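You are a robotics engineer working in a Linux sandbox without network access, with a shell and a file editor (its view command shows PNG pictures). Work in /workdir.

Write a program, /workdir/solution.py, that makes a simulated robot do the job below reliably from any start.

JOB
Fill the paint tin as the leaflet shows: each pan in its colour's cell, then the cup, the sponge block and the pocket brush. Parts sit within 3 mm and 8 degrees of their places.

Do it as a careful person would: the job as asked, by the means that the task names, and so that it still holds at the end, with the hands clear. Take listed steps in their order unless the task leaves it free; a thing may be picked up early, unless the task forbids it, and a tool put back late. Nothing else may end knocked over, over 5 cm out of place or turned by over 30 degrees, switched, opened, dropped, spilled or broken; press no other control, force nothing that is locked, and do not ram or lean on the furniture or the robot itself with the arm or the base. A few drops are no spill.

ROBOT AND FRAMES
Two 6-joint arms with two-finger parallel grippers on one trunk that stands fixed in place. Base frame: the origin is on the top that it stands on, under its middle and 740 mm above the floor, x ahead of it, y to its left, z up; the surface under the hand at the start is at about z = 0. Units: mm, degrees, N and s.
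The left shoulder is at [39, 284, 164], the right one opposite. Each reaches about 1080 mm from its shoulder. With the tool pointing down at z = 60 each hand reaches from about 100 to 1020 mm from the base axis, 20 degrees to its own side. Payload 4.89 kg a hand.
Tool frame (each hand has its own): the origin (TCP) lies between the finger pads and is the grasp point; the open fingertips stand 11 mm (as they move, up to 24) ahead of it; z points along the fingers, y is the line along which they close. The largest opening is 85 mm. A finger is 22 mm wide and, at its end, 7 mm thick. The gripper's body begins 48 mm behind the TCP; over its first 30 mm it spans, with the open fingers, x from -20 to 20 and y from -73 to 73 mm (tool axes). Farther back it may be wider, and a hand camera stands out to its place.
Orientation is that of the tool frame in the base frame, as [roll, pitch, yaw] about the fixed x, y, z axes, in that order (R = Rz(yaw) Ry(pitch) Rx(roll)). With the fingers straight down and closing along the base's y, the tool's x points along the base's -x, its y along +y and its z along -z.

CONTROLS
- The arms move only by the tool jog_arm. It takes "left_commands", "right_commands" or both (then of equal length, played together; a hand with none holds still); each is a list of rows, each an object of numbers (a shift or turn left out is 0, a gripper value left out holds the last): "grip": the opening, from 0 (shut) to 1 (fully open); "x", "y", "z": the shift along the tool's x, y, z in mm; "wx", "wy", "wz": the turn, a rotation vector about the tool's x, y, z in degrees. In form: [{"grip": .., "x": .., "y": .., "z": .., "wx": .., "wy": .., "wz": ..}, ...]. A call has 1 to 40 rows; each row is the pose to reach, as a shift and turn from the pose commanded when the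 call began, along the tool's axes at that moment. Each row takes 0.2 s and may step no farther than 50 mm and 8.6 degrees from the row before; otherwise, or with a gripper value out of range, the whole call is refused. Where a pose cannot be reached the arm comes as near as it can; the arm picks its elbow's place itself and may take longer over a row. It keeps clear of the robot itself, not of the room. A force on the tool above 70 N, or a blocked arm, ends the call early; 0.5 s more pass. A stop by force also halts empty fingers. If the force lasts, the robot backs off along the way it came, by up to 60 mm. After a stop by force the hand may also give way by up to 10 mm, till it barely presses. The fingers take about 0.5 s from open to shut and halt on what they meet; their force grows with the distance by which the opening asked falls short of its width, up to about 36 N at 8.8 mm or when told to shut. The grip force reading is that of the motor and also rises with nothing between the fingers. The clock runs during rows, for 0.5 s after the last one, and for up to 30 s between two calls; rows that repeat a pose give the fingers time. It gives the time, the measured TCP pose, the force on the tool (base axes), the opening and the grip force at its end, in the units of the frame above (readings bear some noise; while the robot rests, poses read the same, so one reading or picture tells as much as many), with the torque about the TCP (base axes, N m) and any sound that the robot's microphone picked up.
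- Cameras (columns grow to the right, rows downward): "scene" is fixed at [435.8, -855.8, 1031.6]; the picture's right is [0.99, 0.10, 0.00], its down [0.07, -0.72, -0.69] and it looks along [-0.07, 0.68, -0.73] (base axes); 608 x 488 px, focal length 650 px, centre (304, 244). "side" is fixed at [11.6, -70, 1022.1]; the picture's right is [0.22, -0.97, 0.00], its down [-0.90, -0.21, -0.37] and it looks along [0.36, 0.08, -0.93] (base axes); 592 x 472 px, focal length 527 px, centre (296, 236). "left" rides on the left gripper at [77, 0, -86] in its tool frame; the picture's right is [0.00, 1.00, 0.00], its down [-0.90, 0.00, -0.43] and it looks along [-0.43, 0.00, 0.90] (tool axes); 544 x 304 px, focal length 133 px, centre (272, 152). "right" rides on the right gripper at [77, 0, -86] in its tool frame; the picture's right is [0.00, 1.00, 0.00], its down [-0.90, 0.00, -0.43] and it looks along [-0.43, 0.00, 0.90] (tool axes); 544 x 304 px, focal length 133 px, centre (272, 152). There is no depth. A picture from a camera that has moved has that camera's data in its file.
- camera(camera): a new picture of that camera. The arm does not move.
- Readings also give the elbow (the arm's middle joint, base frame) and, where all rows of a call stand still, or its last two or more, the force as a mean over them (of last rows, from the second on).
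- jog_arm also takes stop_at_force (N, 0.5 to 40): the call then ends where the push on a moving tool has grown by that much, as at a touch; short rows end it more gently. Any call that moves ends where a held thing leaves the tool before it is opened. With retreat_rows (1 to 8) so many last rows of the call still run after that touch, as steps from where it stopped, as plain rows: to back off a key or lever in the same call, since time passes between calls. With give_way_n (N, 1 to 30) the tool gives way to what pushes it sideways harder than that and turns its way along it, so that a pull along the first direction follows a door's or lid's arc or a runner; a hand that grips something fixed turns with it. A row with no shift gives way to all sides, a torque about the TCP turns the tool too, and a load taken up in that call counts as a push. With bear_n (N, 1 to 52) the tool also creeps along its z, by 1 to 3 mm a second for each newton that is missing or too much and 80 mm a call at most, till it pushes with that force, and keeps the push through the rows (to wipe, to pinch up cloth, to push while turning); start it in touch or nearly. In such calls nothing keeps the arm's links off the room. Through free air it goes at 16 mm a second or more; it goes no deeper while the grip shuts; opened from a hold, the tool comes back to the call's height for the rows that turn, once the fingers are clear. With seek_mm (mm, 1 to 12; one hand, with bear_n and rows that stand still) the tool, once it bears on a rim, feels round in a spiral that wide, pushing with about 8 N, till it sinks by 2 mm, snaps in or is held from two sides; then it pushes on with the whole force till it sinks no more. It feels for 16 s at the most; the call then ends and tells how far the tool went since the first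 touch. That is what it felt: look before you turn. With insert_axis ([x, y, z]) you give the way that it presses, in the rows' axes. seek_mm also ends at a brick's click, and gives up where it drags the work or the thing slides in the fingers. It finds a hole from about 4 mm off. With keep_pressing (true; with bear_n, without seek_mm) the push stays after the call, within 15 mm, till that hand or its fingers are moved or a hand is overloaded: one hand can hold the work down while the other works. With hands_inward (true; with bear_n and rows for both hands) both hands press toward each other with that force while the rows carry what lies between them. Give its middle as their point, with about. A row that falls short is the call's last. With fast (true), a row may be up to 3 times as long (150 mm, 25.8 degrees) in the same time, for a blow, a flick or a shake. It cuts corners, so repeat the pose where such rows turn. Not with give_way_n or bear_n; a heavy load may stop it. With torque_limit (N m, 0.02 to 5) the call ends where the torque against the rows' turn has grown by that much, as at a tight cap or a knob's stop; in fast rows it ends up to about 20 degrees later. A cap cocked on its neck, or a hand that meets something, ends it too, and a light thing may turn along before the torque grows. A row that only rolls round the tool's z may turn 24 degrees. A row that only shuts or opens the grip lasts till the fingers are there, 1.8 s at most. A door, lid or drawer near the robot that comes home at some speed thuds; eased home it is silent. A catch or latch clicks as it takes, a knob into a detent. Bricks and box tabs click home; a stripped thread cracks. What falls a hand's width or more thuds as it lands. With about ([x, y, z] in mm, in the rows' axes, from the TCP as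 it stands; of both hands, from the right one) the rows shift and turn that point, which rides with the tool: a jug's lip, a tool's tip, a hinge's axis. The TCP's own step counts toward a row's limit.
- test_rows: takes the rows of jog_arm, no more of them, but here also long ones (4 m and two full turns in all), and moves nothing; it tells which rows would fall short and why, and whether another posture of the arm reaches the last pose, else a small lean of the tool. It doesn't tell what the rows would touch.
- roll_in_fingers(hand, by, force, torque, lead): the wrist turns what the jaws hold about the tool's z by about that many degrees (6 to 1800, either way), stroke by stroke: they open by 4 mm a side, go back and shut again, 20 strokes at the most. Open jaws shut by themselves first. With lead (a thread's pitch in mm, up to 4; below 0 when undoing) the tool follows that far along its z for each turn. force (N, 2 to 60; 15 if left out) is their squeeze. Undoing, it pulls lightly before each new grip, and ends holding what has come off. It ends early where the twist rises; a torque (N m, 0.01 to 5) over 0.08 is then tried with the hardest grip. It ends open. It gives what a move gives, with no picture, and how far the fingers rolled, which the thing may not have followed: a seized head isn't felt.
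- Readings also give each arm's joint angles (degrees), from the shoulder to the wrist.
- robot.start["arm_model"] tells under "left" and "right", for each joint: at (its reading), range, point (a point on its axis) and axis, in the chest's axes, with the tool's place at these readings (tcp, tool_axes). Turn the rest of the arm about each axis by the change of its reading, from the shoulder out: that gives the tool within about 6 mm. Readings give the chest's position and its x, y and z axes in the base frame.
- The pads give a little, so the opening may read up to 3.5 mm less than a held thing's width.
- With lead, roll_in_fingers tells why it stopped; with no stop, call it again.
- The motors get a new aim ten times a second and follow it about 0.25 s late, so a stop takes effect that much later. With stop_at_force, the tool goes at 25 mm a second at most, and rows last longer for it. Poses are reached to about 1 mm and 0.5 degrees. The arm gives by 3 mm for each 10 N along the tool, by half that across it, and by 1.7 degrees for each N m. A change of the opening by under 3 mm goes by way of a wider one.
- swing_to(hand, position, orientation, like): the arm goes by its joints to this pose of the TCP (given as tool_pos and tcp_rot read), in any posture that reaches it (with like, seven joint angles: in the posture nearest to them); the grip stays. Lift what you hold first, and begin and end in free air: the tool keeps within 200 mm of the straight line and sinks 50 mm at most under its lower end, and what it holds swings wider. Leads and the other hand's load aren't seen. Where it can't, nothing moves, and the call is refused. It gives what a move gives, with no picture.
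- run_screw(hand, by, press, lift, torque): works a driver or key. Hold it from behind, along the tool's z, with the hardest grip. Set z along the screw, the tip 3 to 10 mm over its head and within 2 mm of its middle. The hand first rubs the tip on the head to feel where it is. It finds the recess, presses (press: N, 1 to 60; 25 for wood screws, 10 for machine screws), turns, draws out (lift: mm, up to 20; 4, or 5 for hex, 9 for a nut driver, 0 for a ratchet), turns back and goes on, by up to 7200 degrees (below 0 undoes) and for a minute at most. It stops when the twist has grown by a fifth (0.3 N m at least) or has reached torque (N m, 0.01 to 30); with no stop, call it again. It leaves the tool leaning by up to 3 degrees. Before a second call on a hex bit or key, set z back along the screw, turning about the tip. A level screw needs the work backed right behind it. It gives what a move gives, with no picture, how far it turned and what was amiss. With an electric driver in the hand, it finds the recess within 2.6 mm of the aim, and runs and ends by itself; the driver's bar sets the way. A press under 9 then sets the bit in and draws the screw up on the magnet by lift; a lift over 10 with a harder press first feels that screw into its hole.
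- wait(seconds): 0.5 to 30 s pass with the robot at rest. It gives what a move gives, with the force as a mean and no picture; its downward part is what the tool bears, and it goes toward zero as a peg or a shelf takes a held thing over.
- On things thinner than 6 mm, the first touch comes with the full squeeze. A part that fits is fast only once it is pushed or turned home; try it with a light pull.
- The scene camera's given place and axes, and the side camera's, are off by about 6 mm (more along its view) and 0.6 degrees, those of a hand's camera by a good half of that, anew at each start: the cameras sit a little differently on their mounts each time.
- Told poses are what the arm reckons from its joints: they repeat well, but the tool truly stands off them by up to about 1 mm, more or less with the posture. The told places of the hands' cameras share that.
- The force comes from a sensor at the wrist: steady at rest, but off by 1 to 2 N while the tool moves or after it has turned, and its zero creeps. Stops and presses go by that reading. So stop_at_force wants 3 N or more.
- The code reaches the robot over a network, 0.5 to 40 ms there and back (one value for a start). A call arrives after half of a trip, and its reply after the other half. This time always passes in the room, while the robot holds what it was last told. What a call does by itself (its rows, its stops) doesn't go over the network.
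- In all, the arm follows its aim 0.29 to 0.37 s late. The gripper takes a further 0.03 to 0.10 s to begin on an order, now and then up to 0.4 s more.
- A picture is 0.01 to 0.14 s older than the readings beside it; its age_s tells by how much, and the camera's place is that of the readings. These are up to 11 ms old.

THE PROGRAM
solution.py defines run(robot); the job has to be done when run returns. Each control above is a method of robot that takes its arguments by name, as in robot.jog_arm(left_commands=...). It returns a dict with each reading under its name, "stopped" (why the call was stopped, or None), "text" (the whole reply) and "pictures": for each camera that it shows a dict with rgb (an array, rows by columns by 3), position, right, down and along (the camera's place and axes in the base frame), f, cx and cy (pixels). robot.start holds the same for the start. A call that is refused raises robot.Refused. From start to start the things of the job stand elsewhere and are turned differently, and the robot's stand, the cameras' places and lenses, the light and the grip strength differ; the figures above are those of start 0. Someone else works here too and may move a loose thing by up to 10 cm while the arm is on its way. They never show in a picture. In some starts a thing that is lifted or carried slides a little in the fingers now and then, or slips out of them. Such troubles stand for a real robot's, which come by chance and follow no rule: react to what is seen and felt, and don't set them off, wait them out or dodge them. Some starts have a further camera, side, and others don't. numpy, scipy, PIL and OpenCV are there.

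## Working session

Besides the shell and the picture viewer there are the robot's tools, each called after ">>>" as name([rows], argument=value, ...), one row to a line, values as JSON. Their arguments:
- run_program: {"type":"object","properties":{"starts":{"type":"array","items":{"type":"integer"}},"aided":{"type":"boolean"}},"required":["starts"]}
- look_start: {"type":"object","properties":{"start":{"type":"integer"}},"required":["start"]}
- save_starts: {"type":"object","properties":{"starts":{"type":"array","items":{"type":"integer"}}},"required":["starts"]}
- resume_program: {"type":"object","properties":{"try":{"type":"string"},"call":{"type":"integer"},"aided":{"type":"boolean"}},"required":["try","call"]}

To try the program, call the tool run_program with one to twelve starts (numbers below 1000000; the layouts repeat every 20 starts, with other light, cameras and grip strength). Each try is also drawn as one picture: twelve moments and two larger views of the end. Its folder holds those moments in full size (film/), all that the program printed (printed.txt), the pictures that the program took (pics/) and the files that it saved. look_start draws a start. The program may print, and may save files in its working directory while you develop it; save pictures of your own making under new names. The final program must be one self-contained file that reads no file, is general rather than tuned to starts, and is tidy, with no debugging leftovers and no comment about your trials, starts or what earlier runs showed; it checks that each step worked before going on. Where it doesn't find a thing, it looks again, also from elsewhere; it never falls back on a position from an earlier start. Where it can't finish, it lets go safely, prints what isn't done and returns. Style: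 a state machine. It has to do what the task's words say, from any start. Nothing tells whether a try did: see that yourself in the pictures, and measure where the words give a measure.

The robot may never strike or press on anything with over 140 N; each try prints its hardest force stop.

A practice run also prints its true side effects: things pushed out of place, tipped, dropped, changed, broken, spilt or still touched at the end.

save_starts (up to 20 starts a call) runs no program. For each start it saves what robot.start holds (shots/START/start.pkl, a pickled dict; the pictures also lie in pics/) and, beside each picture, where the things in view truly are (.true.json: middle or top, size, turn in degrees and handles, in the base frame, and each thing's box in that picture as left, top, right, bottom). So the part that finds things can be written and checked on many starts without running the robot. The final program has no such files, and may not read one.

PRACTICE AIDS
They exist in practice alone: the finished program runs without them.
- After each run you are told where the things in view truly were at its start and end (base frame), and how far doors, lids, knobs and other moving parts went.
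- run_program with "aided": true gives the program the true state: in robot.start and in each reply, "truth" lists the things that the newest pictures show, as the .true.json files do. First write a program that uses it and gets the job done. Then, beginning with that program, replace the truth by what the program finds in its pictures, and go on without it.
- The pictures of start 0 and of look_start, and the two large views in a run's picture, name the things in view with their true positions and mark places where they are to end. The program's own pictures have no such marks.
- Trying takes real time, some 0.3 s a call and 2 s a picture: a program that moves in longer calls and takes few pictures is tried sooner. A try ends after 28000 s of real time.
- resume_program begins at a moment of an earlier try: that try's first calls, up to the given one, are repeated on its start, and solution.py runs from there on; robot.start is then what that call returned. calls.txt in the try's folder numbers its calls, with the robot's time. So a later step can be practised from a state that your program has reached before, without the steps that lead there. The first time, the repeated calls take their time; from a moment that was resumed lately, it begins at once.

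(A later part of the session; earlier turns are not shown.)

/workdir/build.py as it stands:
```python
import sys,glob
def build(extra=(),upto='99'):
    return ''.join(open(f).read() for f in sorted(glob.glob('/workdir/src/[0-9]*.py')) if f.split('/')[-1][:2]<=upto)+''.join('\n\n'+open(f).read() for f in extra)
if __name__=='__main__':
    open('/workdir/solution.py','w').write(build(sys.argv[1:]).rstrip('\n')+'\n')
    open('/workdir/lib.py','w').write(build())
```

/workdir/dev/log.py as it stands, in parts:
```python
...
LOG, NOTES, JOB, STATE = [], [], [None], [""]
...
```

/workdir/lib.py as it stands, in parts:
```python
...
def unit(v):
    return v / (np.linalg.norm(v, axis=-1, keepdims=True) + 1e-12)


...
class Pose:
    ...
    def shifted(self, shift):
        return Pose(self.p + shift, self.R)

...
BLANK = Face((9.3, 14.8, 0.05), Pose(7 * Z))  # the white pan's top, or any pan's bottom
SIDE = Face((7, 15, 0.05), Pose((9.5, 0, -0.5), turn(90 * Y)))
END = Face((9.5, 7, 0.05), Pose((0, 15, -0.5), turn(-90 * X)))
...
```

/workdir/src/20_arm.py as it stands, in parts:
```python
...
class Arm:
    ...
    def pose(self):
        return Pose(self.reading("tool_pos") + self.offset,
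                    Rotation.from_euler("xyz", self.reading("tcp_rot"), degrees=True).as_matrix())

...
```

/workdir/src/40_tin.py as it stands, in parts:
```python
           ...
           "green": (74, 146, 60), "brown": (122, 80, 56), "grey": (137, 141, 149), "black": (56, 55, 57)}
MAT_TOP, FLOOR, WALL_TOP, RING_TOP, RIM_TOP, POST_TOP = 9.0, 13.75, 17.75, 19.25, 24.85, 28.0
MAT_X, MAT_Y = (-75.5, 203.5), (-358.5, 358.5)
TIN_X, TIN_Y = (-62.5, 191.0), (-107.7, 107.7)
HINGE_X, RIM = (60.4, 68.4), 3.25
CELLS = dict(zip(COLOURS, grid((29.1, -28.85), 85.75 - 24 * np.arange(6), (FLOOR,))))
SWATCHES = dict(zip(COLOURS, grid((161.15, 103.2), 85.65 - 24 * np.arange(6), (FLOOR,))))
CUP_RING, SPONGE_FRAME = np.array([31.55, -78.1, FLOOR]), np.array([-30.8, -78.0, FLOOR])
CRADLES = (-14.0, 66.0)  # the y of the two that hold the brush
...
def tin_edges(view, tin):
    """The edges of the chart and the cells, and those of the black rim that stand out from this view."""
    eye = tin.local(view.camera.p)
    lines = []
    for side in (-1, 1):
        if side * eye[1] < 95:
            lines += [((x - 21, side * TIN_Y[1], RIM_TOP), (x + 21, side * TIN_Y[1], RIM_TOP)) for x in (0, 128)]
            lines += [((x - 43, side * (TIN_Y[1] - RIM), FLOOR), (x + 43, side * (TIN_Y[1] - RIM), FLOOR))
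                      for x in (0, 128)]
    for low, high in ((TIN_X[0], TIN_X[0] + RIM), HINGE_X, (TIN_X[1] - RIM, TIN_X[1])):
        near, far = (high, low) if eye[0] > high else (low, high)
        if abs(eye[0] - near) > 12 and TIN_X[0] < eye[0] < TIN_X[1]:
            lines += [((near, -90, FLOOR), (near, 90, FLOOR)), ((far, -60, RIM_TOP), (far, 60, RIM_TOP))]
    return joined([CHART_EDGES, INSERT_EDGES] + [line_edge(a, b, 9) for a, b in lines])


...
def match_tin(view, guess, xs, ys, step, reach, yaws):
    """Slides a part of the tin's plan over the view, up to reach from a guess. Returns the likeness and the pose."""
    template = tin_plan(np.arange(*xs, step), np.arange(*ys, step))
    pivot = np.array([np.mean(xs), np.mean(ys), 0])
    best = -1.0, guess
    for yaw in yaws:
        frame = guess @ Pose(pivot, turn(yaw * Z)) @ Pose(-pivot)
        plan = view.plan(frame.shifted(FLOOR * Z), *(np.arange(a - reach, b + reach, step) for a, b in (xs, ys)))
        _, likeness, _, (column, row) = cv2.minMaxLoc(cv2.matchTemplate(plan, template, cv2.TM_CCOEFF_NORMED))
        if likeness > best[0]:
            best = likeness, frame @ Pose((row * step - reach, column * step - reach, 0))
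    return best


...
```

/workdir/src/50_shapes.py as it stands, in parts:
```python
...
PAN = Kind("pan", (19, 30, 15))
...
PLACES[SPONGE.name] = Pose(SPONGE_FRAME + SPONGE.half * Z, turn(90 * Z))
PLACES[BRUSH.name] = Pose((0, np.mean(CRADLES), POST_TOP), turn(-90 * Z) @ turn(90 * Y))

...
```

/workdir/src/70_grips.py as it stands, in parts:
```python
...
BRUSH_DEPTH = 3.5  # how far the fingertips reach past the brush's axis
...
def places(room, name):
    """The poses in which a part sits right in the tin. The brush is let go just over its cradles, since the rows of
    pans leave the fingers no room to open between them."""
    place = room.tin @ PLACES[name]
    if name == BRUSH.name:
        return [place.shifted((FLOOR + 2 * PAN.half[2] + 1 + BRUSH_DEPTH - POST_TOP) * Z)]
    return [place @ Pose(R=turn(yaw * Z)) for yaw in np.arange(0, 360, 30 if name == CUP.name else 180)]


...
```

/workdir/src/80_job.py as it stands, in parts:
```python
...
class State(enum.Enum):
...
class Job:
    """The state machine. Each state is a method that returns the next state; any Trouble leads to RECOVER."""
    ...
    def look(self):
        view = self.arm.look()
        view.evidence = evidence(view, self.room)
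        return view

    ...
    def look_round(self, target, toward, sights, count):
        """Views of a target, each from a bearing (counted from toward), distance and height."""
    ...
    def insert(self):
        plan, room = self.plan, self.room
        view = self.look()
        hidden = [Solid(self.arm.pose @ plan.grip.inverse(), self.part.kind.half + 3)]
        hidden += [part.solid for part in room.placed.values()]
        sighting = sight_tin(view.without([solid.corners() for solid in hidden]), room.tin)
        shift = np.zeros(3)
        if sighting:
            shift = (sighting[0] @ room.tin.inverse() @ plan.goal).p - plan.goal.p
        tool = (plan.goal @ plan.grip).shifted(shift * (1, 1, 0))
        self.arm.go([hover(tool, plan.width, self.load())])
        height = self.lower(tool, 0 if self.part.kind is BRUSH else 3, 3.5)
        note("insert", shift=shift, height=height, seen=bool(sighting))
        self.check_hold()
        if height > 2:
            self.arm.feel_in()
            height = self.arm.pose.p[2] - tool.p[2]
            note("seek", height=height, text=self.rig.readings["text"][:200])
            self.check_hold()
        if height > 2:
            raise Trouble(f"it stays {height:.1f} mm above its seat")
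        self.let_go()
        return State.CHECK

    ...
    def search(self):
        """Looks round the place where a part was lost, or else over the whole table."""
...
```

```bash
cd /workdir && cat runs/011_start6/notes.txt | cut -c1-170
```

```text
74s INSPECT yellow look0 [222.,271.,17.] tilt0 m0.57
  [28] hover merit=0.66 gap=[0.63,0.62]
  [28] gripped slip=[0.,-0.55,-0.] true yellow d=[0.4,-0.1,-0.6] tilt=0/0 yaw=149.0
  plan right final=True w=19.0 depth=0.1 lean=8 look0 flat=True tilt=0 m=0.87
  [28] lifted  true yellow d=[0.7,-0.3,-0.4] tilt=0/0 yaw=149.0
  [29] insert shift=[-0.33,0.32,-0.16] height=-0.64 seen=True true yellow d=[-0.,-0.5,-0.4] tilt=0/0 yaw=90.0
  [30] check merit=0.55 gap=[1.,1.16] true yellow d=[-0.5,-0.2,-0.2] tilt=0/0 yaw=90.0
119s INSPECT white look1 [423.,-167.,16.] tilt0 m0.86
  [34] hover merit=1. gap=[1.08,1.03]
  [34] gripped slip=[0.25,0.,0.31] true white  d=[0.4,-0.4,-0.5] tilt=0/0 yaw=153.0
  plan right final=True w=30.0 depth=1.7 lean=0 look1 flat=True tilt=0 m=0.88
  [34] lifted  true white  d=[0.3,-0.2,-0.2] tilt=0/0 yaw=153.0
  [35] insert shift=[-0.37,-0.22,-0.01] height=-1.06 seen=True true white  d=[0.1,0.3,-0.8] tilt=0/0 yaw=-90.0
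  [36] check merit=0.57 gap=[0.72,0.65] true white  d=[-0.4,-0.2,-0.2] tilt=0/0 yaw=-90.0
150s INSPECT orange look0 [243.,-96.,17.] tilt0 m0.69
  [40] hover merit=0.9 gap=[0.23,1.6]
  [40] gripped slip=[0.55,0.,0.2] true orange d=[0.6,-0.3,-0.5] tilt=0/0 yaw=-37.0
  plan right final=True w=30.0 depth=1.8 lean=0 look0 flat=True tilt=0 m=0.81
  [40] lifted  true orange d=[0.4,-0.4,-0.6] tilt=0/0 yaw=-37.0
  [41] insert shift=[-0.11,0.1,-0.12] height=-0.95 seen=True true orange d=[0.3,0.4,-0.7] tilt=1/0 yaw=90.0
  [42] check merit=0.85 gap=[0.58,1.23] true orange d=[-0.5,-0.2,-0.2] tilt=0/0 yaw=90.0
182s INSPECT pink look0 [533.,-201.,8.] tilt0 m0.72
  [46] hover merit=0.7 gap=[0.42,1.61]
  [46] gripped slip=[0.,0.37,-0.1] true pink p d=[-0.1,0.1,-0.5] tilt=0/0 yaw=21.0
  plan right final=True w=19.0 depth=2.1 lean=0 look0 flat=True tilt=0 m=0.79
  [46] lifted  true pink p d=[0.2,-0.4,-0.1] tilt=0/0 yaw=21.0
  [47] insert shift=[-0.16,-0.06,-0.33] height=-0.75 seen=True true pink p d=[-0.1,0.5,-0.5] tilt=0/0 yaw=90.0
  [48] check merit=0.46 gap=[0.82,1.61] true pink p d=[-0.6,-0.2,-0.2] tilt=0/0 yaw=90.0
214s INSPECT red look0 [282.,396.,16.] tilt0 m0.89
  [52] hover merit=0.93 gap=[0.53,0.5]
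  [52] gripped slip=[-0.,-0.39,-0.33] true red pa d=[0.9,0.1,-0.4] tilt=0/0 yaw=-79.0
  plan left final=False w=19.0 depth=4.3 lean=8 look0 flat=True tilt=0 m=0.86
  [52] lifted  true red pa d=[1.,-0.3,-0.6] tilt=0/0 yaw=-79.0
  [53] put down height=-0.2 true red pa d=[0.7,0.,-0.6] tilt=0/0 yaw=-90.0
245s INSPECT red look0 [417.,325.,16.] tilt0 m0.86
  [57] hover merit=0.95 gap=[0.48,1.36]
  [57] gripped slip=[0.11,0.,0.3] true red pa d=[-0.,1.5,-0.5] tilt=0/0 yaw=-90.0
  plan left final=True w=30.0 depth=1.7 lean=0 look0 flat=True tilt=0 m=0.92
  [57] lifted  true red pa d=[-0.4,1.,-0.4] tilt=0/0 yaw=-90.0
  [58] insert shift=[-0.14,-0.03,-0.09] height=-0.65 seen=True true red pa d=[-0.3,-1.5,-0.4] tilt=0/0 yaw=90.0
  [59] check merit=0.76 gap=[0.21,0.12] true red pa d=[-0.6,-0.2,-0.2] tilt=0/0 yaw=90.0
275s INSPECT purple look0 [317.,485.,7.] tilt0 m0.91
  [63] hover merit=0.94 gap=[0.26,0.74]
  [63] gripped slip=[0.13,-0.,0.1] true purple d=[-0.4,1.2,-0.5] tilt=0/0 yaw=107.0
  plan left final=True w=30.0 depth=1.9 lean=0 look0 flat=True tilt=0 m=0.93
  [63] lifted  true purple d=[0.3,1.3,-0.6] tilt=0/0 yaw=107.0
  [64] insert shift=[-0.42,-0.21,0.05] height=-0.85 seen=True true purple d=[0.1,-0.6,-0.6] tilt=0/0 yaw=-90.0
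  [65] check merit=0.94 gap=[0.46,0.22] true purple d=[-0.6,-0.2,-0.2] tilt=0/0 yaw=-90.0
310s INSPECT teal look0 [271.,282.,16.] tilt0 m0.79
  [69] hover merit=0.84 gap=[0.13,2.16]
  [69] gripped slip=[0.,-0.02,0.4] true teal p d=[0.4,-0.7,-0.5] tilt=0/0 yaw=-118.0
  plan left final=True w=19.0 depth=1.6 lean=0 look0 flat=True tilt=0 m=0.94
  [69] lifted  true teal p d=[0.4,-0.6,1.5] tilt=0/0 yaw=-118.0
  [70] insert shift=[-0.28,0.12,0.06] height=1.35 seen=True true teal p d=[0.4,-0.4,1.6] tilt=0/0 yaw=-90.0
  [71] check merit=0.86 gap=[0.71,0.63] true teal p d=[-0.5,-0.1,-0.2] tilt=0/0 yaw=-90.0
336s INSPECT blue look0 [482.,-258.,16.] tilt0 m0.91
  [75] hover merit=0.92 gap=[0.77,1.31]
  [75] gripped slip=[0.68,0.,-0.35] true blue p d=[0.3,0.2,-0.7] tilt=0/1 yaw=66.0
  plan right final=False w=30.0 depth=4.4 lean=1 look0 flat=False tilt=1 m=0.93
  [75] lifted  true blue p d=[0.4,0.4,-0.5] tilt=0/1 yaw=66.0
  [76] put down height=-0.15 true blue p d=[0.1,0.2,-0.6] tilt=1/0 yaw=0.0
364s INSPECT blue look0 [447.,-214.,16.] tilt0 m0.93
  [80] hover merit=0.96 gap=[0.31,1.02]
  [80] gripped slip=[0.35,0.,-0.1] true blue p d=[0.1,-0.3,-0.5] tilt=0/0 yaw=0.0
  plan right final=True w=30.0 depth=2.1 lean=0 look0 flat=True tilt=0 m=0.97
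  [80] lifted  true blue p d=[-0.2,-0.2,0.2] tilt=0/0 yaw=0.0
  [81] insert shift=[0.01,0.38,-0.44] height=-0.95 seen=True true blue p d=[0.6,0.3,-0.7] tilt=0/0 yaw=90.0
  [82] check merit=0.91 gap=[0.38,0.77] true blue p d=[-0.5,-0.1,-0.2] tilt=0/0 yaw=90.0
391s INSPECT green look0 [264.,-166.,16.] tilt0 m0.89
  [86] hover merit=0.96 gap=[0.16,1.34]
  [86] gripped slip=[-0.36,-0.,0.1] true green  d=[0.3,0.7,-0.5] tilt=1/0 yaw=98.0
  plan right final=True w=30.0 depth=1.9 lean=0 look0 flat=True tilt=0 m=0.86
  [86] lifted  true green  d=[0.1,-0.2,-0.6] tilt=1/0 yaw=98.0
  [87] insert shift=[-0.23,0.08,-0.18] height=-0.75 seen=True true green  d=[0.2,0.4,-0.5] tilt=1/0 yaw=90.0
  [88] check merit=0.79 gap=[0.21,1.76] true green  d=[-0.6,-0.1,-0.2] tilt=0/0 yaw=90.0
417s INSPECT grey look0 [372.,-286.,7.] tilt0 m0.63
  [92] hover merit=0.82 gap=[0.67,1.56]
  [92] gripped slip=[0.,-0.19,0.6] true grey p d=[0.2,0.6,-0.5] tilt=0/0 yaw=-152.0
  plan right final=True w=19.0 depth=1.4 lean=0 look0 flat=True tilt=0 m=0.84
  [92] lifted  true grey p d=[0.4,0.1,-0.1] tilt=0/0 yaw=-152.0
  [93] insert shift=[0.,0.,0.] height=-0.75 seen=False true grey p d=[0.5,-0.3,-0.5] tilt=0/0 yaw=-90.0
  [94] check merit=0.49 gap=[0.45,0.55] true grey p d=[-0.6,-0.1,-0.2] tilt=0/0 yaw=-90.0
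447s INSPECT brown look0 [345.,350.,17.] tilt0 m0.93
  [98] hover merit=0.95 gap=[0.3,1.8]
  [98] gripped slip=[0.04,0.,0.1] true brown  d=[0.1,1.3,-0.5] tilt=0/0 yaw=96.0
  plan left final=True w=30.0 depth=1.9 lean=0 look0 flat=True tilt=0 m=0.91
  [98] lifted  true brown  d=[-0.2,1.6,-0.7] tilt=0/0 yaw=96.0
  [99] insert shift=[-0.3,-0.3,-0.18] height=1.75 seen=True true brown  d=[0.1,-0.5,-1.] tilt=0/0 yaw=-90.0
  [100] check merit=0.87 gap=[0.5,0.24] true brown  d=[-0.6,-0.1,-0.2] tilt=0/0 yaw=-90.0
482s INSPECT black look0 [328.,248.,16.] tilt0 m0.95
  [104] hover merit=1. gap=[0.17,0.88]
  [104] gripped slip=[0.2,-0.,-0.6] true black  d=[0.6,-0.3,-0.5] tilt=0/0 yaw=-8.0
  plan left final=True w=30.0 depth=2.6 lean=0 look0 flat=True tilt=0 m=0.99
  [104] lifted  true black  d=[0.1,-0.3,0.5] tilt=0/0 yaw=-8.0
  [105] insert shift=[-0.51,0.04,-0.33] height=2.35 seen=True true black  d=[-1.3,-0.7,-0.4] tilt=0/0 yaw=-90.0
  [105] seek height=-0.55 text=time_s: 510.7
left_tool_pos: [260.9, 65.3, 41.5]
left_tcp_rot: [179.6, 0.1, 90.5]
left_ft_force: [-0.8, -0.2, 0.3]
left_mean force: [-0.6, 1.87, 7.15]
left_moment: [0.01, 0.1, -0.03]
left_opening: 30. true black  d=[-0.9,-1.1,-0.3] tilt=1/0 yaw=-90.0
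  [106] check merit=0.95 gap=[0.87,0.66] true black  d=[-1.7,-1.1,-0.2] tilt=0/0 yaw=-90.0
514s INSPECT cup look5 [495.,-71.,20.] tilt0 m0.74
  [110] hover merit=0.71 gap=[0.32,3.2]
  [110] gripped slip=[0.03,-0.22,0.17] true small  d=[0.6,-0.2,-0.] tilt=1/0 yaw=-91.0
  plan right final=True w=34.0 depth=3.8 lean=0 look5 flat=True tilt=0 m=0.79
  [110] lifted  true small  d=[0.3,-0.3,0.2] tilt=1/0 yaw=-91.0
  [111] insert shift=[-0.69,-0.84,-0.51] height=-0.65 seen=True true small  d=[0.9,0.3,0.1] tilt=1/0 yaw=-22.0
  [112] check merit=0.47 gap=[1.45,0.4] true small  d=[-0.1,-1.4,-0.7] tilt=0/0 yaw=-22.0
556s INSPECT sponge block look4 [401.,-78.,18.] tilt0 m0.82
  [116] hover merit=0.88 gap=[0.55,1.19]
  [116] gripped slip=[0.36,-0.,-0.24] true sponge d=[0.3,-0.,-1.] tilt=0/0 yaw=-81.0
  plan right final=True w=26.0 depth=3.2 lean=0 look4 flat=True tilt=0 m=0.84
  [116] lifted  true sponge d=[0.2,-0.3,-0.9] tilt=0/0 yaw=-81.0
  [117] insert shift=[0.01,-0.51,-0.15] height=3.24 seen=True true sponge d=[0.5,0.2,-1.] tilt=0/0 yaw=-90.0
  [117] seek height=-1.36 text=time_s: 587.5
left_tool_pos: [498.7, 275.1, 400.4]
left_tcp_rot: [-179.9, 0.4, 179.8]
left_ft_force: [2.8, -4.2, -0.3]
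left_mean force: [2.86, -4.5, -0.1]
left_moment: [0.6, 0.28, 0.03]
left_opening:  true sponge d=[0.1,-0.1,-0.6] tilt=1/1 yaw=-90.0
  [118] check merit=0.53 gap=[0.98,1.8] true sponge d=[-1.8,0.6,-0.7] tilt=0/0 yaw=-90.0
590s INSPECT brush look6 [391.,409.,23.] tilt90 m0.99
  [122] hover merit=0.8 gap=[0.7,1.43]
  [122] gripped slip=[-0.02,0.,0.33] true pocket d=[0.2,-0.1,0.3] tilt=90/90 yaw=90.0
  plan left final=True w=11.5 depth=3.5 lean=0 look6 flat=False tilt=90 m=0.99
  [122] lifted  true pocket d=[0.3,0.,-0.] tilt=90/90 yaw=90.0
  [123] insert shift=[-1.03,-0.07,-0.1] height=0.24 seen=True true pocket d=[-1.,-1.3,0.5] tilt=90/90 yaw=0.0
  [124] check merit=0.44 gap=[0.98,0.23] true pocket d=[-1.4,-1.4,-1.] tilt=90/90 yaw=0.0
```

View /workdir/runs/011_start6/film.png

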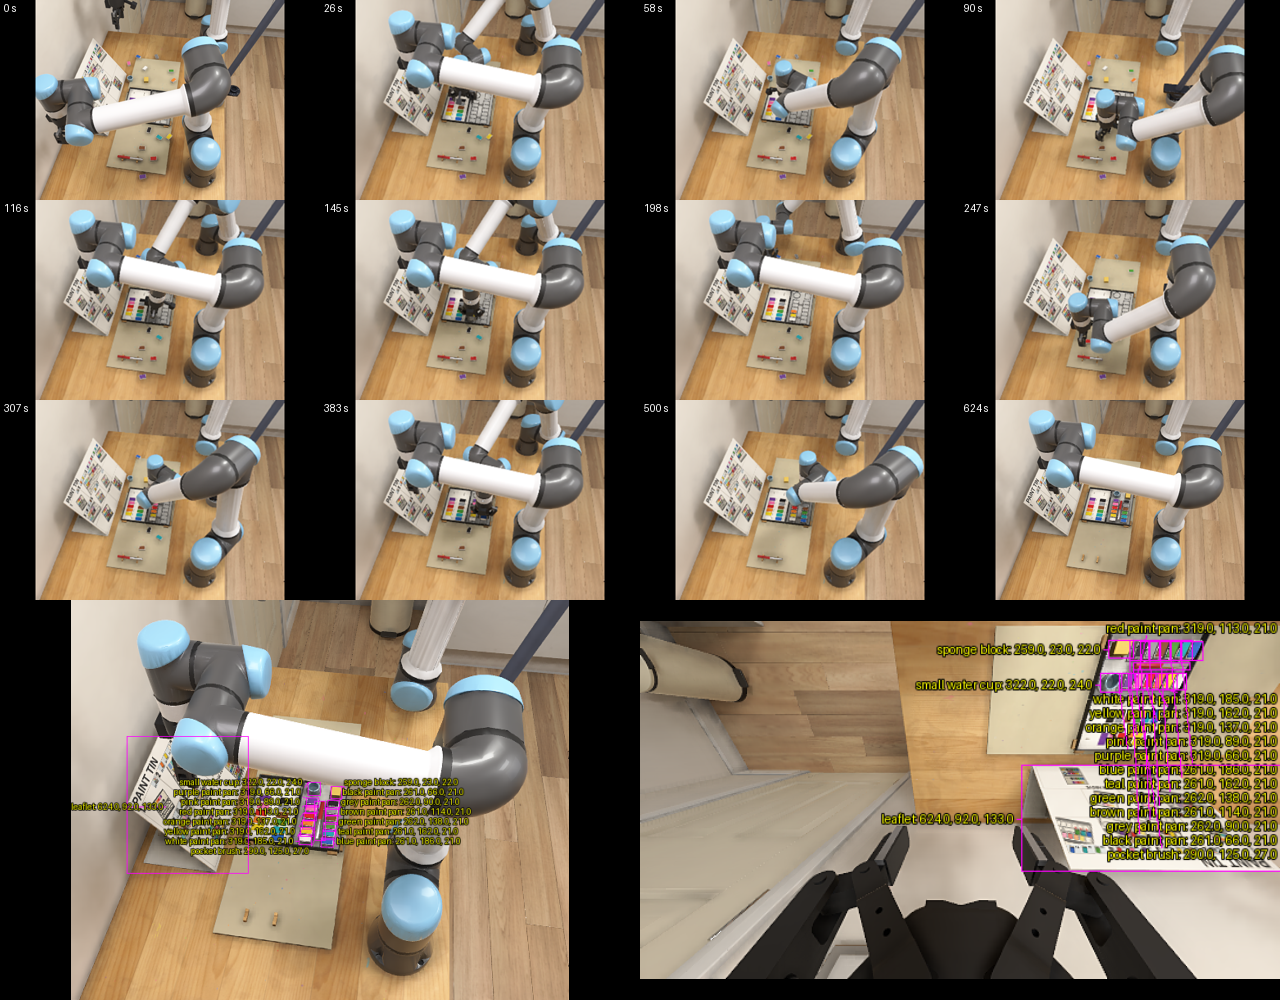

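```bash
cd /workdir && python3 - <<'E'
p='src/40_tin.py'; s=open(p).read()
s=s.replace("MAT_TOP, FLOOR, WALL_TOP, RING_TOP, RIM_TOP, POST_TOP = 9.0, 13.75, 17.75, 19.25, 24.85, 28.0","MAT_TOP, FLOOR, PAPER, WALL_TOP, RING_TOP, RIM_TOP, POST_TOP = 9.0, 13.0, 13.75, 17.75, 19.25, 24.85, 28.0")
s=s.replace("85.65 - 24 * np.arange(6), (FLOOR,)","85.65 - 24 * np.arange(6), (PAPER,)")
s=s.replace("(TIN_Y[1] - RIM), FLOOR), (x + 43, side * (TIN_Y[1] - RIM), FLOOR))","(TIN_Y[1] - RIM), PAPER), (x + 43, side * (TIN_Y[1] - RIM), PAPER))")
s=s.replace("((near, -90, FLOOR), (near, 90, FLOOR))","((near, -90, PAPER), (near, 90, PAPER))").replace("frame.shifted(FLOOR * Z)","frame.shifted(PAPER * Z)")
open(p,'w').write(s)
p='src/50_shapes.py'; s=open(p).read()
s=s.replace("np.mean(CRADLES), POST_TOP)","np.mean(CRADLES), 27)")
open(p,'w').write(s)
p='src/70_grips.py'; s=open(p).read()
s=s.replace("place.shifted((FLOOR + 2 * PAN.half[2] + 1 + BRUSH_DEPTH - POST_TOP) * Z)","place.shifted((FLOOR + 2 * PAN.half[2] + 1 + BRUSH_DEPTH - place.p[2]) * Z)")
open(p,'w').write(s)
p='src/80_job.py'; s=open(p).read()
s=s.replace('''text=self.rig.readings["text"][:200])''','''text=str(self.rig.readings["stopped"]) + self.rig.readings["text"].splitlines()[-1][:200])''')
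open(p,'w').write(s)
E
cat > dev/near.py <<'E'
_inspect = Job.inspect
def inspect(self):
    result = _inspect(self)
    if result is State.PICK and self.part.look in (BLANK, SIDE, END):
        STATE[0] = "near"
        part = self.part
        top = (part.pose @ part.look.seat).p
        try:
            if part.look is BLANK:
                self.look_round(top, unit(part.pose.R[:, 0] * (1, 1, 0)), [(b, 33, 84) for b in (0, 90, 180, 270)] + [(0, 15, 116), (180, 15, 116)], 6)
            else:
                self.look_round(top, unit(part.pose.R[:, 2] * (1, 1, 0)), [(0, 60, 84), (180, 60, 84)], 2)
        except Trouble as t:
            print("near", t)
    return result
Job.inspect = inspect
E
cat > an.py <<'E'
"""prints the unusual lines of runs' notes"""
import sys,glob,re,numpy as np
for pat in sys.argv[1:]:
  for d in sorted(glob.glob(f'runs/{pat}*')):
    print('==',d[5:]); L=open(d+'/notes.txt').read().splitlines(); head=None
    for l in L:
        odd=False
        if not l.startswith(' '):
            head=l; odd='INSPECT' not in l
            if odd: print(l[:120]); head=None
            continue
        m=re.search(r'd=\[([^\]]*)\] tilt=(\d+)/(\d+)',l)
        if m:
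            dd=np.array([float(x) for x in m[1].split(',')]); odd=np.abs(dd).max()>2.2 or abs(int(m[2])-int(m[3]))>4
        h=re.search(r'height=(-?[\d.]+)',l)
        if h and abs(float(h[1]))>2: odd=True
        if '!!' in l or 'seek' in l or 'final=False' in l or 'seen=False' in l or 'side' in l: odd=True
        m=re.search(r'hover merit=([\d.]+) gap=\[([\d.]+)',l)
        if m and (float(m[1])<0.55 or float(m[2])>1.6): odd=True
        if odd:
            if head: print(head); head=None
            print(l[:190])
E
python3 build.py dev/log.py dev/near.py
```

```text
(no output)
```

>>> run_program(starts=[0,5,8,12], aided=true)

```text
start 0: the program ran to its end; ended at 829 s after 727 calls; force stops 0; side effects: none; picture: runs/012_start0/film.png
truly, at the start (base frame, mm): white paint pan middle [509.0, -286.0, 12.0], turned 124.0 degrees; yellow paint pan middle [481.0, 400.0, 17.0], turned 124.0 degrees; orange paint pan middle [427.0, -333.0, 10.0], turned -53.0 degrees; red paint pan middle [528.0, 323.0, 8.0], turned -120.0 degrees; pink paint pan middle [412.0, -168.0, 17.0], turned -114.0 degrees; purple paint pan middle [392.0, 308.0, 17.0], turned 130.0 degrees; blue paint pan middle [481.0, -177.0, 17.0], turned 39.0 degrees; teal paint pan middle [246.0, 286.0, 17.0], turned -135.0 degrees; green paint pan middle [350.0, -127.0, 17.0], turned -19.0 degrees; brown paint pan middle [426.0, 433.0, 10.0], turned 105.0 degrees; grey paint pan middle [209.0, -204.0, 14.0], turned 91.0 degrees; black paint pan middle [209.0, 186.0, 14.0], turned 119.0 degrees; small water cup middle [307.0, -302.0, 20.0], turned 172.0 degrees; sponge block middle [455.0, -235.0, 18.0], turned 97.0 degrees; pocket brush middle [390.0, 359.0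, 23.0], turned 90.0 degrees; leaflet middle [628.0, 32.0, 133.0], turned -90.0 degrees
truly, at the end (base frame, mm): white paint pan middle [321.0, 136.0, 21.0], turned 90.0 degrees; yellow paint pan middle [321.0, 112.0, 21.0], turned 90.0 degrees; orange paint pan middle [321.0, 88.0, 21.0], turned -90.0 degrees; red paint pan middle [320.0, 64.0, 21.0], turned 90.0 degrees; pink paint pan middle [321.0, 40.0, 21.0], turned -90.0 degrees; purple paint pan middle [320.0, 16.0, 21.0], turned 90.0 degrees; blue paint pan middle [262.0, 136.0, 21.0], turned 90.0 degrees; teal paint pan middle [263.0, 112.0, 21.0], turned -90.0 degrees; green paint pan middle [263.0, 87.0, 21.0], turned 90.0 degrees; brown paint pan middle [263.0, 63.0, 21.0], turned 90.0 degrees; grey paint pan middle [262.0, 40.0, 21.0], turned 90.0 degrees; black paint pan middle [262.0, 16.0, 21.0], turned 90.0 degrees; small water cup middle [323.0, -28.0, 24.0], turned -83.0 degrees; sponge block middle [261.0, -27.0, 22.0], turned -90.0 degrees; pocket brush middle [291.0, 75.0, 27.0], turned 0.0 degrees; leaflet middle [628.0, 32.0, 133.0], turned -90.0 degrees
truly, parts that move: paint tin lid turns from 0 (shut) to 180 (open) degrees: 180 at the start, 180 to 180 on the way, 180 at the end
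The tin is filled.
cpu 37 time 829 pics 164 tries 22

start 5: the program ran to its end; ended at 697 s after 686 calls; force stops 0; side effects: none; picture: runs/012_start5/film.png
truly, at the start (base frame, mm): white paint pan middle [284.0, -330.0, 10.0], turned -62.0 degrees; yellow paint pan middle [258.0, 344.0, 17.0], turned 71.0 degrees; orange paint pan middle [559.0, -220.0, 8.0], turned 23.0 degrees; red paint pan middle [456.0, 294.0, 17.0], turned 73.0 degrees; pink paint pan middle [243.0, -112.0, 17.0], turned 134.0 degrees; purple paint pan middle [340.0, 400.0, 17.0], turned -98.0 degrees; blue paint pan middle [210.0, -200.0, 15.0], turned -69.0 degrees; teal paint pan middle [292.0, 266.0, 17.0], turned 135.0 degrees; green paint pan middle [408.0, -388.0, 8.0], turned 134.0 degrees; brown paint pan middle [276.0, 187.0, 17.0], turned -175.0 degrees; grey paint pan middle [401.0, -210.0, 17.0], turned -78.0 degrees; black paint pan middle [310.0, 316.0, 17.0], turned 100.0 degrees; small water cup middle [468.0, -181.0, 20.0], turned 32.0 degrees; sponge block middle [490.0, -100.0, 18.0], turned -150.0 degrees; pocket brush middle [390.0, 359.0, 23.0], turned 90.0 degrees; leaflet middle [630.0, 41.0, 133.0], turned -89.0 degrees
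truly, at the end (base frame, mm): white paint pan middle [320.0, 137.0, 21.0], turned 90.0 degrees; yellow paint pan middle [320.0, 113.0, 21.0], turned 90.0 degrees; orange paint pan middle [320.0, 89.0, 21.0], turned 90.0 degrees; red paint pan middle [320.0, 65.0, 21.0], turned -90.0 degrees; pink paint pan middle [320.0, 41.0, 21.0], turned 90.0 degrees; purple paint pan middle [321.0, 17.0, 21.0], turned 90.0 degrees; blue paint pan middle [262.0, 137.0, 21.0], turned 90.0 degrees; teal paint pan middle [262.0, 113.0, 21.0], turned 90.0 degrees; green paint pan middle [262.0, 89.0, 21.0], turned -89.0 degrees; brown paint pan middle [262.0, 65.0, 21.0], turned 90.0 degrees; grey paint pan middle [262.0, 40.0, 21.0], turned -90.0 degrees; black paint pan middle [262.0, 16.0, 21.0], turned 90.0 degrees; small water cup middle [322.0, -27.0, 24.0], turned 98.0 degrees; sponge block middle [260.0, -27.0, 22.0], turned -90.0 degrees; pocket brush middle [291.0, 77.0, 27.0], turned 0.0 degrees; leaflet middle [630.0, 41.0, 133.0], turned -89.0 degrees
truly, parts that move: paint tin lid turns from 0 (shut) to 180 (open) degrees: 180 at the start, 180 to 180 on the way, 180 at the end
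carry (brown): the fingers are 19.6 mm apart and don't hold it
The tin is filled.
cpu 42 time 697 pics 161 tries 21

start 8: the program ran to its end; ended at 953 s after 935 calls; force stops 0; side effects: none; picture: runs/012_start8/film.png
truly, at the start (base frame, mm): white paint pan middle [492.0, -296.0, 17.0], turned 39.0 degrees; yellow paint pan middle [461.0, 437.0, 8.0], turned -163.0 degrees; orange paint pan middle [440.0, -203.0, 17.0], turned 159.0 degrees; red paint pan middle [430.0, 213.0, 17.0], turned 7.0 degrees; pink paint pan middle [292.0, -338.0, 8.0], turned 83.0 degrees; purple paint pan middle [493.0, 308.0, 17.0], turned 125.0 degrees; blue paint pan middle [402.0, -330.0, 10.0], turned -2.0 degrees; teal paint pan middle [426.0, 320.0, 17.0], turned 61.0 degrees; green paint pan middle [222.0, -102.0, 17.0], turned -160.0 degrees; brown paint pan middle [485.0, 357.0, 17.0], turned -80.0 degrees; grey paint pan middle [380.0, -164.0, 17.0], turned -105.0 degrees; black paint pan middle [248.0, 267.0, 17.0], turned 7.0 degrees; small water cup middle [235.0, -190.0, 20.0], turned 111.0 degrees; sponge block middle [506.0, -238.0, 14.0], turned 80.0 degrees; pocket brush middle [390.0, 359.0, 23.0], turned 90.0 degrees; leaflet middle [617.0, 50.0, 133.0], turned -93.0 degrees
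truly, at the end (base frame, mm): white paint pan middle [475.0, -303.0, 17.0], turned 25.0 degrees; yellow paint pan middle [321.0, 112.0, 21.0], turned 90.0 degrees; orange paint pan middle [320.0, 88.0, 21.0], turned 90.0 degrees; red paint pan middle [320.0, 64.0, 21.0], turned -90.0 degrees; pink paint pan middle [320.0, 137.0, 21.0], turned -90.0 degrees; purple paint pan middle [321.0, 17.0, 21.0], turned 90.0 degrees; blue paint pan middle [262.0, 137.0, 21.0], turned 90.0 degrees; teal paint pan middle [263.0, 112.0, 21.0], turned -90.0 degrees; green paint pan middle [263.0, 89.0, 21.0], turned -90.0 degrees; brown paint pan middle [263.0, 65.0, 21.0], turned -91.0 degrees; grey paint pan middle [262.0, 40.0, 21.0], turned -90.0 degrees; black paint pan middle [263.0, 17.0, 21.0], turned 90.0 degrees; small water cup middle [323.0, -28.0, 24.0], turned 173.0 degrees; sponge block middle [260.0, -27.0, 22.0], turned 90.0 degrees; pocket brush middle [292.0, 77.0, 27.0], turned 0.0 degrees; leaflet middle [617.0, 50.0, 133.0], turned -93.0 degrees
truly, parts that move: paint tin lid turns from 0 (shut) to 180 (open) degrees: 180 at the start, 180 to 180 on the way, 180 at the end
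insert (orange): it stays 2.4 mm above its seat
Not in place: pink
cpu 49 time 953 pics 240 tries 30

start 12: the program ran to its end; ended at 889 s after 721 calls; force stops 0; side effects: none; picture: runs/012_start12/film.png
truly, at the start (base frame, mm): white paint pan middle [304.0, -318.0, 17.0], turned 103.0 degrees; yellow paint pan middle [515.0, 258.0, 8.0], turned 85.0 degrees; orange paint pan middle [351.0, -303.0, 17.0], turned 113.0 degrees; red paint pan middle [404.0, 200.0, 17.0], turned 161.0 degrees; pink paint pan middle [229.0, -258.0, 17.0], turned 93.0 degrees; purple paint pan middle [199.0, 144.0, 17.0], turned 145.0 degrees; blue paint pan middle [441.0, -259.0, 17.0], turned -171.0 degrees; teal paint pan middle [475.0, 352.0, 8.0], turned -78.0 degrees; green paint pan middle [209.0, -335.0, 17.0], turned 1.0 degrees; brown paint pan middle [306.0, 355.0, 17.0], turned -58.0 degrees; grey paint pan middle [156.0, -207.0, 13.0], turned 92.0 degrees; black paint pan middle [188.0, 241.0, 17.0], turned 142.0 degrees; small water cup middle [529.0, -248.0, 11.0], turned -61.0 degrees; sponge block middle [401.0, -372.0, 14.0], turned 169.0 degrees; pocket brush middle [340.0, 309.0, 23.0], turned 90.0 degrees; leaflet middle [570.0, 0.0, 133.0], turned -90.0 degrees
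truly, at the end (base frame, mm): white paint pan middle [270.0, 85.0, 21.0], turned -90.0 degrees; yellow paint pan middle [270.0, 62.0, 21.0], turned 90.0 degrees; orange paint pan middle [270.0, 37.0, 21.0], turned -90.0 degrees; red paint pan middle [269.0, 14.0, 21.0], turned 90.0 degrees; pink paint pan middle [269.0, -11.0, 21.0], turned -90.0 degrees; purple paint pan middle [269.0, -35.0, 21.0], turned 90.0 degrees; blue paint pan middle [212.0, 86.0, 21.0], turned -90.0 degrees; teal paint pan middle [212.0, 61.0, 21.0], turned -90.0 degrees; green paint pan middle [211.0, 38.0, 21.0], turned 90.0 degrees; brown paint pan middle [212.0, 13.0, 21.0], turned -90.0 degrees; grey paint pan middle [211.0, -10.0, 21.0], turned 90.0 degrees; black paint pan middle [212.0, -34.0, 21.0], turned -89.0 degrees; small water cup middle [272.0, -78.0, 24.0], turned 78.0 degrees; sponge block middle [209.0, -78.0, 22.0], turned 90.0 degrees; pocket brush middle [240.0, 25.0, 27.0], turned 0.0 degrees; leaflet middle [570.0, 0.0, 133.0], turned -90.0 degrees
truly, parts that move: paint tin lid turns from 0 (shut) to 180 (open) degrees: 180 at the start, 180 to 180 on the way, 180 at the end
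carry (cup): no clear way with it in the hand
The tin is filled.
cpu 39 time 889 pics 156 tries 22
```

```bash
cd /workdir && python3 an.py 012_
```

```text
== 012_start0
112s INSPECT white look1 [509.,-285.,13.] tilt22 m0.84
  plan right final=False w=19.0 depth=2.0 lean=4 look1 flat=False tilt=19 m=0.86
  [41] put down height=2.32 true white  d=[0.,-0.1,-0.2] tilt=10/0 yaw=92.0
208s INSPECT orange look2 [425.,433.,9.] tilt90 m1.04
  [56] paint side p=[-4.71,-3.67]
  [59] hover merit=1.04 gap=[1.75,0.71]
  plan left final=False w=30.0 depth=-2.9 lean=45 look2 flat=True tilt=90 m=1.06
250s INSPECT orange look2 [427.,-331.,9.] tilt90 m1.01
  [63] paint side p=[-3.74,-4.89]
  plan right final=False w=30.0 depth=-3.2 lean=45 look2 flat=True tilt=90 m=1.00
302s INSPECT orange look2 [386.,-264.,16.] tilt0 m1.00
  [75] insert shift=[-0.08,0.16,-0.16] height=3. seen=True true orange d=[-0.6,-0.1,-0.5] tilt=0/0 yaw=-90.0
  [75] seek height=0.1 text=stopped in row 2 (right hand): it sank and bears again, or is held from two sides; the commanded pose is now the measured onestopped in row 2 (right hand): it san
340s INSPECT pink look0 [412.,-167.,17.] tilt0 m0.86
  [81] insert shift=[-0.18,-0.69,-0.4] height=2.81 seen=True true pink p d=[-0.6,0.2,-0.7] tilt=1/0 yaw=-90.0
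  [81] seek height=0.11 text=stopped in row 2 (right hand): it sank and bears again, or is held from two sides; the commanded pose is now the measured onestopped in row 2 (right hand): it sa
372s INSPECT red look0 [527.,324.,8.] tilt0 m0.75
  [87] insert shift=[0.08,-0.76,0.07] height=4.1 seen=True true red pa d=[-1.5,0.1,0.6] tilt=0/0 yaw=90.0
  [87] seek height=0.4 text=stopped in row 2 (left hand): it sank and bears again, or is held from two sides; the commanded pose is now the measured onestopped in row 2 (left hand): it sank 
438s INSPECT teal look0 [246.,287.,16.] tilt0 m0.75
  plan left final=False w=30.0 depth=4.2 lean=8 look0 flat=True tilt=0 m=0.93
527s INSPECT green look0 [350.,-126.,16.] tilt0 m0.97
  [116] insert shift=[-1.29,-0.41,-0.17] height=3. seen=True true green  d=[0.1,-0.4,-0.5] tilt=0/0 yaw=90.0
  [116] seek height=-0.1 text=stopped in row 2 (right hand): it sank and bears again, or is held from two sides; the commanded pose is now the measured onestopped in row 2 (right hand): it s
562s INSPECT grey look0 [209.,-205.,8.] tilt0 m0.49
  plan right final=False w=19.0 depth=-0.2 lean=2 look0 flat=False tilt=32 m=0.91
586s INSPECT grey look0 [266.,-144.,18.] tilt0 m0.91
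  [127] insert shift=[0.,0.,0.] height=4.8 seen=False true grey p d=[0.1,-0.2,-0.7] tilt=0/0 yaw=90.0
  [127] seek height=-0.4 text=stopped in row 2 (right hand): it sank and bears again, or is held from two sides; the commanded pose is now the measured onestopped in row 2 (right hand): it s
656s INSPECT black look0 [209.,187.,14.] tilt28 m0.62
  plan right final=False w=19.0 depth=2.6 lean=15 look0 flat=False tilt=26 m=0.91
754s INSPECT sponge block look4 [455.,-234.,18.] tilt0 m0.87
  [156] insert shift=[-0.63,-0.71,-0.23] height=4.2 seen=True true sponge d=[-0.7,-0.4,-0.8] tilt=0/0 yaw=-90.0
  [156] seek height=-0.5 text=stopped in row 2 (right hand): it sank and bears again, or is held from two sides; the commanded pose is now the measured onestopped in row 2 (right hand): it s
== 012_start12
80s INSPECT yellow look0 [515.,259.,8.] tilt0 m0.60
  plan left final=False w=30.0 depth=3.9 lean=0 look0 flat=True tilt=0 m=0.76
154s INSPECT white look1 [304.,-318.,16.] tilt0 m0.89
  [46] insert shift=[-0.25,0.29,-0.1] height=2.69 seen=True true white  d=[-0.1,0.9,-0.8] tilt=0/0 yaw=-90.0
  [46] seek height=0.09 text=stopped in row 2 (right hand): it sank and bears again, or is held from two sides; the commanded pose is now the measured onestopped in row 2 (right hand): it sa
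236s INSPECT orange look0 [351.,-302.,17.] tilt0 m0.80
  [52] insert shift=[-0.71,-0.69,-0.28] height=3.7 seen=True true orange d=[0.3,0.6,-0.8] tilt=0/0 yaw=-89.0
  [52] seek height=-0.1 text=stopped in row 2 (right hand): it sank and bears again, or is held from two sides; the commanded pose is now the measured onestopped in row 2 (right hand): it sa
277s INSPECT pink look0 [229.,-257.,16.] tilt0 m0.84
  [58] insert shift=[0.48,-0.46,-0.25] height=2.9 seen=True true pink p d=[-0.6,-1.4,0.4] tilt=0/0 yaw=-90.0
  [58] seek height=0.1 text=stopped in row 2 (left hand): it sank and bears again, or is held from two sides; the commanded pose is now the measured onestopped in row 2 (left hand): it sank 
351s INSPECT purple look0 [199.,145.,16.] tilt0 m0.86
  plan left final=False w=19.0 depth=4.0 lean=0 look0 flat=True tilt=0 m=0.92
452s INSPECT blue look0 [441.,-258.,16.] tilt0 m0.89
  [87] insert shift=[-0.76,-0.03,-0.28] height=3.7 seen=True true blue p d=[-0.1,0.,0.2] tilt=1/0 yaw=-90.0
  [87] seek height=0.1 text=stopped in row 2 (right hand): it sank and bears again, or is held from two sides; the commanded pose is now the measured onestopped in row 2 (right hand): it san
496s INSPECT green look0 [209.,-335.,16.] tilt0 m0.86
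  plan right final=False w=30.0 depth=-0.5 lean=30 look0 flat=True tilt=0 m=0.77
552s INSPECT grey look0 [156.,-207.,14.] tilt27 m0.83
  plan right final=False w=19.0 depth=-0.2 lean=3 look0 flat=False tilt=27 m=0.78
579s INSPECT grey look0 [292.,-163.,18.] tilt0 m0.78
  [109] insert shift=[0.,0.,0.] height=-0.1 seen=False true grey p d=[0.1,-0.4,-0.6] tilt=0/0 yaw=90.0
641s INSPECT black look0 [188.,242.,16.] tilt0 m0.96
  plan left final=False w=30.0 depth=4.2 lean=8 look0 flat=True tilt=0 m=0.99
708s INSPECT cup look5 [530.,-247.,11.] tilt0 m0.80
  !! CARRY: no clear way with it in the hand
733s RECOVER cup look5 [529.,-247.,11.] tilt0 m0.67
776s INSPECT sponge block look4 [401.,-372.,14.] tilt17 m0.86
  plan right final=False w=34.0 depth=4.2 lean=4 look4 flat=False tilt=18 m=0.90
809s INSPECT sponge block look4 [397.,-314.,18.] tilt0 m0.90
  [148] insert shift=[-0.33,-0.46,-0.31] height=4.99 seen=True true sponge d=[-0.1,0.1,-0.] tilt=0/0 yaw=90.0
  [148] seek height=-0.21 text=stopped in row 2 (right hand): it sank and bears again, or is held from two sides; the commanded pose is now the measured onestopped in row 2 (right hand): it 
== 012_start5
71s INSPECT yellow look0 [257.,344.,17.] tilt0 m0.68
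  plan left final=False w=19.0 depth=4.0 lean=7 look0 flat=True tilt=0 m=0.86
130s INSPECT white look2 [282.,-330.,9.] tilt90 m1.00
  [38] paint side p=[-4.58,-4.83]
  plan right final=False w=30.0 depth=-3.2 lean=45 look2 flat=True tilt=90 m=0.95
220s INSPECT orange look0 [558.,-221.,7.] tilt0 m0.84
  [58] insert shift=[-0.25,-0.14,-0.25] height=2.7 seen=True true orange d=[-0.8,0.3,0.2] tilt=0/0 yaw=90.0
  [58] seek height=0. text=stopped in row 2 (right hand): it sank and bears again, or is held from two sides; the commanded pose is now the measured onestopped in row 2 (right hand): it sank
372s SEARCH blue 
404s INSPECT blue look0 [209.,-200.,15.] tilt31 m0.89
  plan right final=False w=19.0 depth=2.3 lean=16 look0 flat=False tilt=33 m=0.90
497s INSPECT grey look0 [400.,-211.,16.] tilt0 m0.78
  [121] insert shift=[0.,0.,0.] height=0.2 seen=False true grey p d=[-0.4,0.6,-0.3] tilt=0/0 yaw=-90.0
524s INSPECT brown look0 [276.,186.,16.] tilt0 m0.95
  plan left final=False w=30.0 depth=-4.4 lean=0 look0 flat=True tilt=0 m=0.94
  !! CARRY: the fingers are 19.6 mm apart and don't hold it
545s RECOVER brown look0 [275.,187.,16.] tilt0 m0.94
546s SEARCH brown 
607s INSPECT cup look5 [467.,-182.,20.] tilt0 m0.75
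  [147] insert shift=[0.,0.,0.] height=-0. seen=False true small  d=[-1.7,-0.1,-0.] tilt=0/0 yaw=98.0
665s INSPECT brush look6 [389.,358.,23.] tilt90 m0.87
  [159] insert shift=[-0.2,0.77,-0.05] height=-0.17 seen=True true pocket d=[0.5,0.8,2.3] tilt=90/90 yaw=0.0
== 012_start8
137s INSPECT white look1 [292.,-337.,8.] tilt0 m0.81
  [49] gripped slip=[0.02,0.,0.1] true pink p d=[-1.2,0.5,-0.5] tilt=180/0 yaw=83.0
  plan right final=False w=30.0 depth=-1.6 lean=0 look1 flat=True tilt=0 m=0.95
  [49] lifted  true pink p d=[-0.1,0.8,-0.3] tilt=180/0 yaw=83.0
  [50] put down height=-0. true pink p d=[-1.6,-0.3,-0.5] tilt=180/0 yaw=180.0
191s INSPECT white look1 [371.,-265.,16.] tilt0 m0.95
  [60] gripped slip=[0.25,-0.,-0.19] true pink p d=[-0.9,0.3,-0.5] tilt=180/0 yaw=180.0
  [60] lifted  true pink p d=[-0.6,0.2,-0.5] tilt=180/0 yaw=180.0
  [61] insert shift=[-0.01,0.4,-0.15] height=-0.41 seen=True true pink p d=[0.5,-0.4,-0.9] tilt=180/0 yaw=-90.0
  [62] check merit=0.74 gap=[1.22,0.73] true pink p d=[0.7,0.1,0.5] tilt=180/0 yaw=-90.0
241s INSPECT orange look0 [440.,-202.,16.] tilt0 m0.86
  [67] insert shift=[-0.06,0.27,-0.24] height=2.41 seen=True true orange d=[0.1,-0.7,1.9] tilt=0/0 yaw=-90.0
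  [67] seek height=2.41 text=stopped in row 2 (right hand): it sank and bears again, or is held from two sides; the commanded pose is now the measured onestopped in row 2 (right hand): it sa
  !! INSERT: it stays 2.4 mm above its seat
277s RECOVER orange look0 [440.,-202.,17.] tilt0 m0.90
  [68] put down height=2.31 true orange d=[-0.6,-0.7,1.8] tilt=0/0 yaw=-120.0
320s INSPECT pink look2 [402.,-329.,9.] tilt90 m1.02
  [77] paint side p=[-3.92,-4.72]
  plan right final=False w=30.0 depth=-3.1 lean=45 look2 flat=True tilt=90 m=1.03
599s INSPECT teal look0 [426.,320.,16.] tilt0 m0.87
  plan left final=False w=30.0 depth=4.1 lean=0 look0 flat=True tilt=0 m=0.96
664s SEARCH blue look1 [474.,-302.,16.] tilt0 m0.92
672s INSPECT blue look0 [456.,-216.,16.] tilt0 m0.92
  [191] insert shift=[-0.38,0.18,-0.4] height=3.61 seen=True true blue p d=[-0.6,-0.,0.1] tilt=1/0 yaw=90.0
  [191] seek height=-0.19 text=stopped in row 2 (right hand): it sank and bears again, or is held from two sides; the commanded pose is now the measured onestopped in row 2 (right hand): it 
740s INSPECT grey look0 [380.,-164.,17.] tilt0 m0.78
  [203] insert shift=[0.,0.,0.] height=-0.1 seen=False true grey p d=[0.,0.2,-0.6] tilt=0/0 yaw=-90.0
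863s INSPECT sponge block look4 [505.,-238.,14.] tilt20 m0.82
  plan right final=False w=34.0 depth=4.3 lean=6 look4 flat=False tilt=20 m=0.83
```

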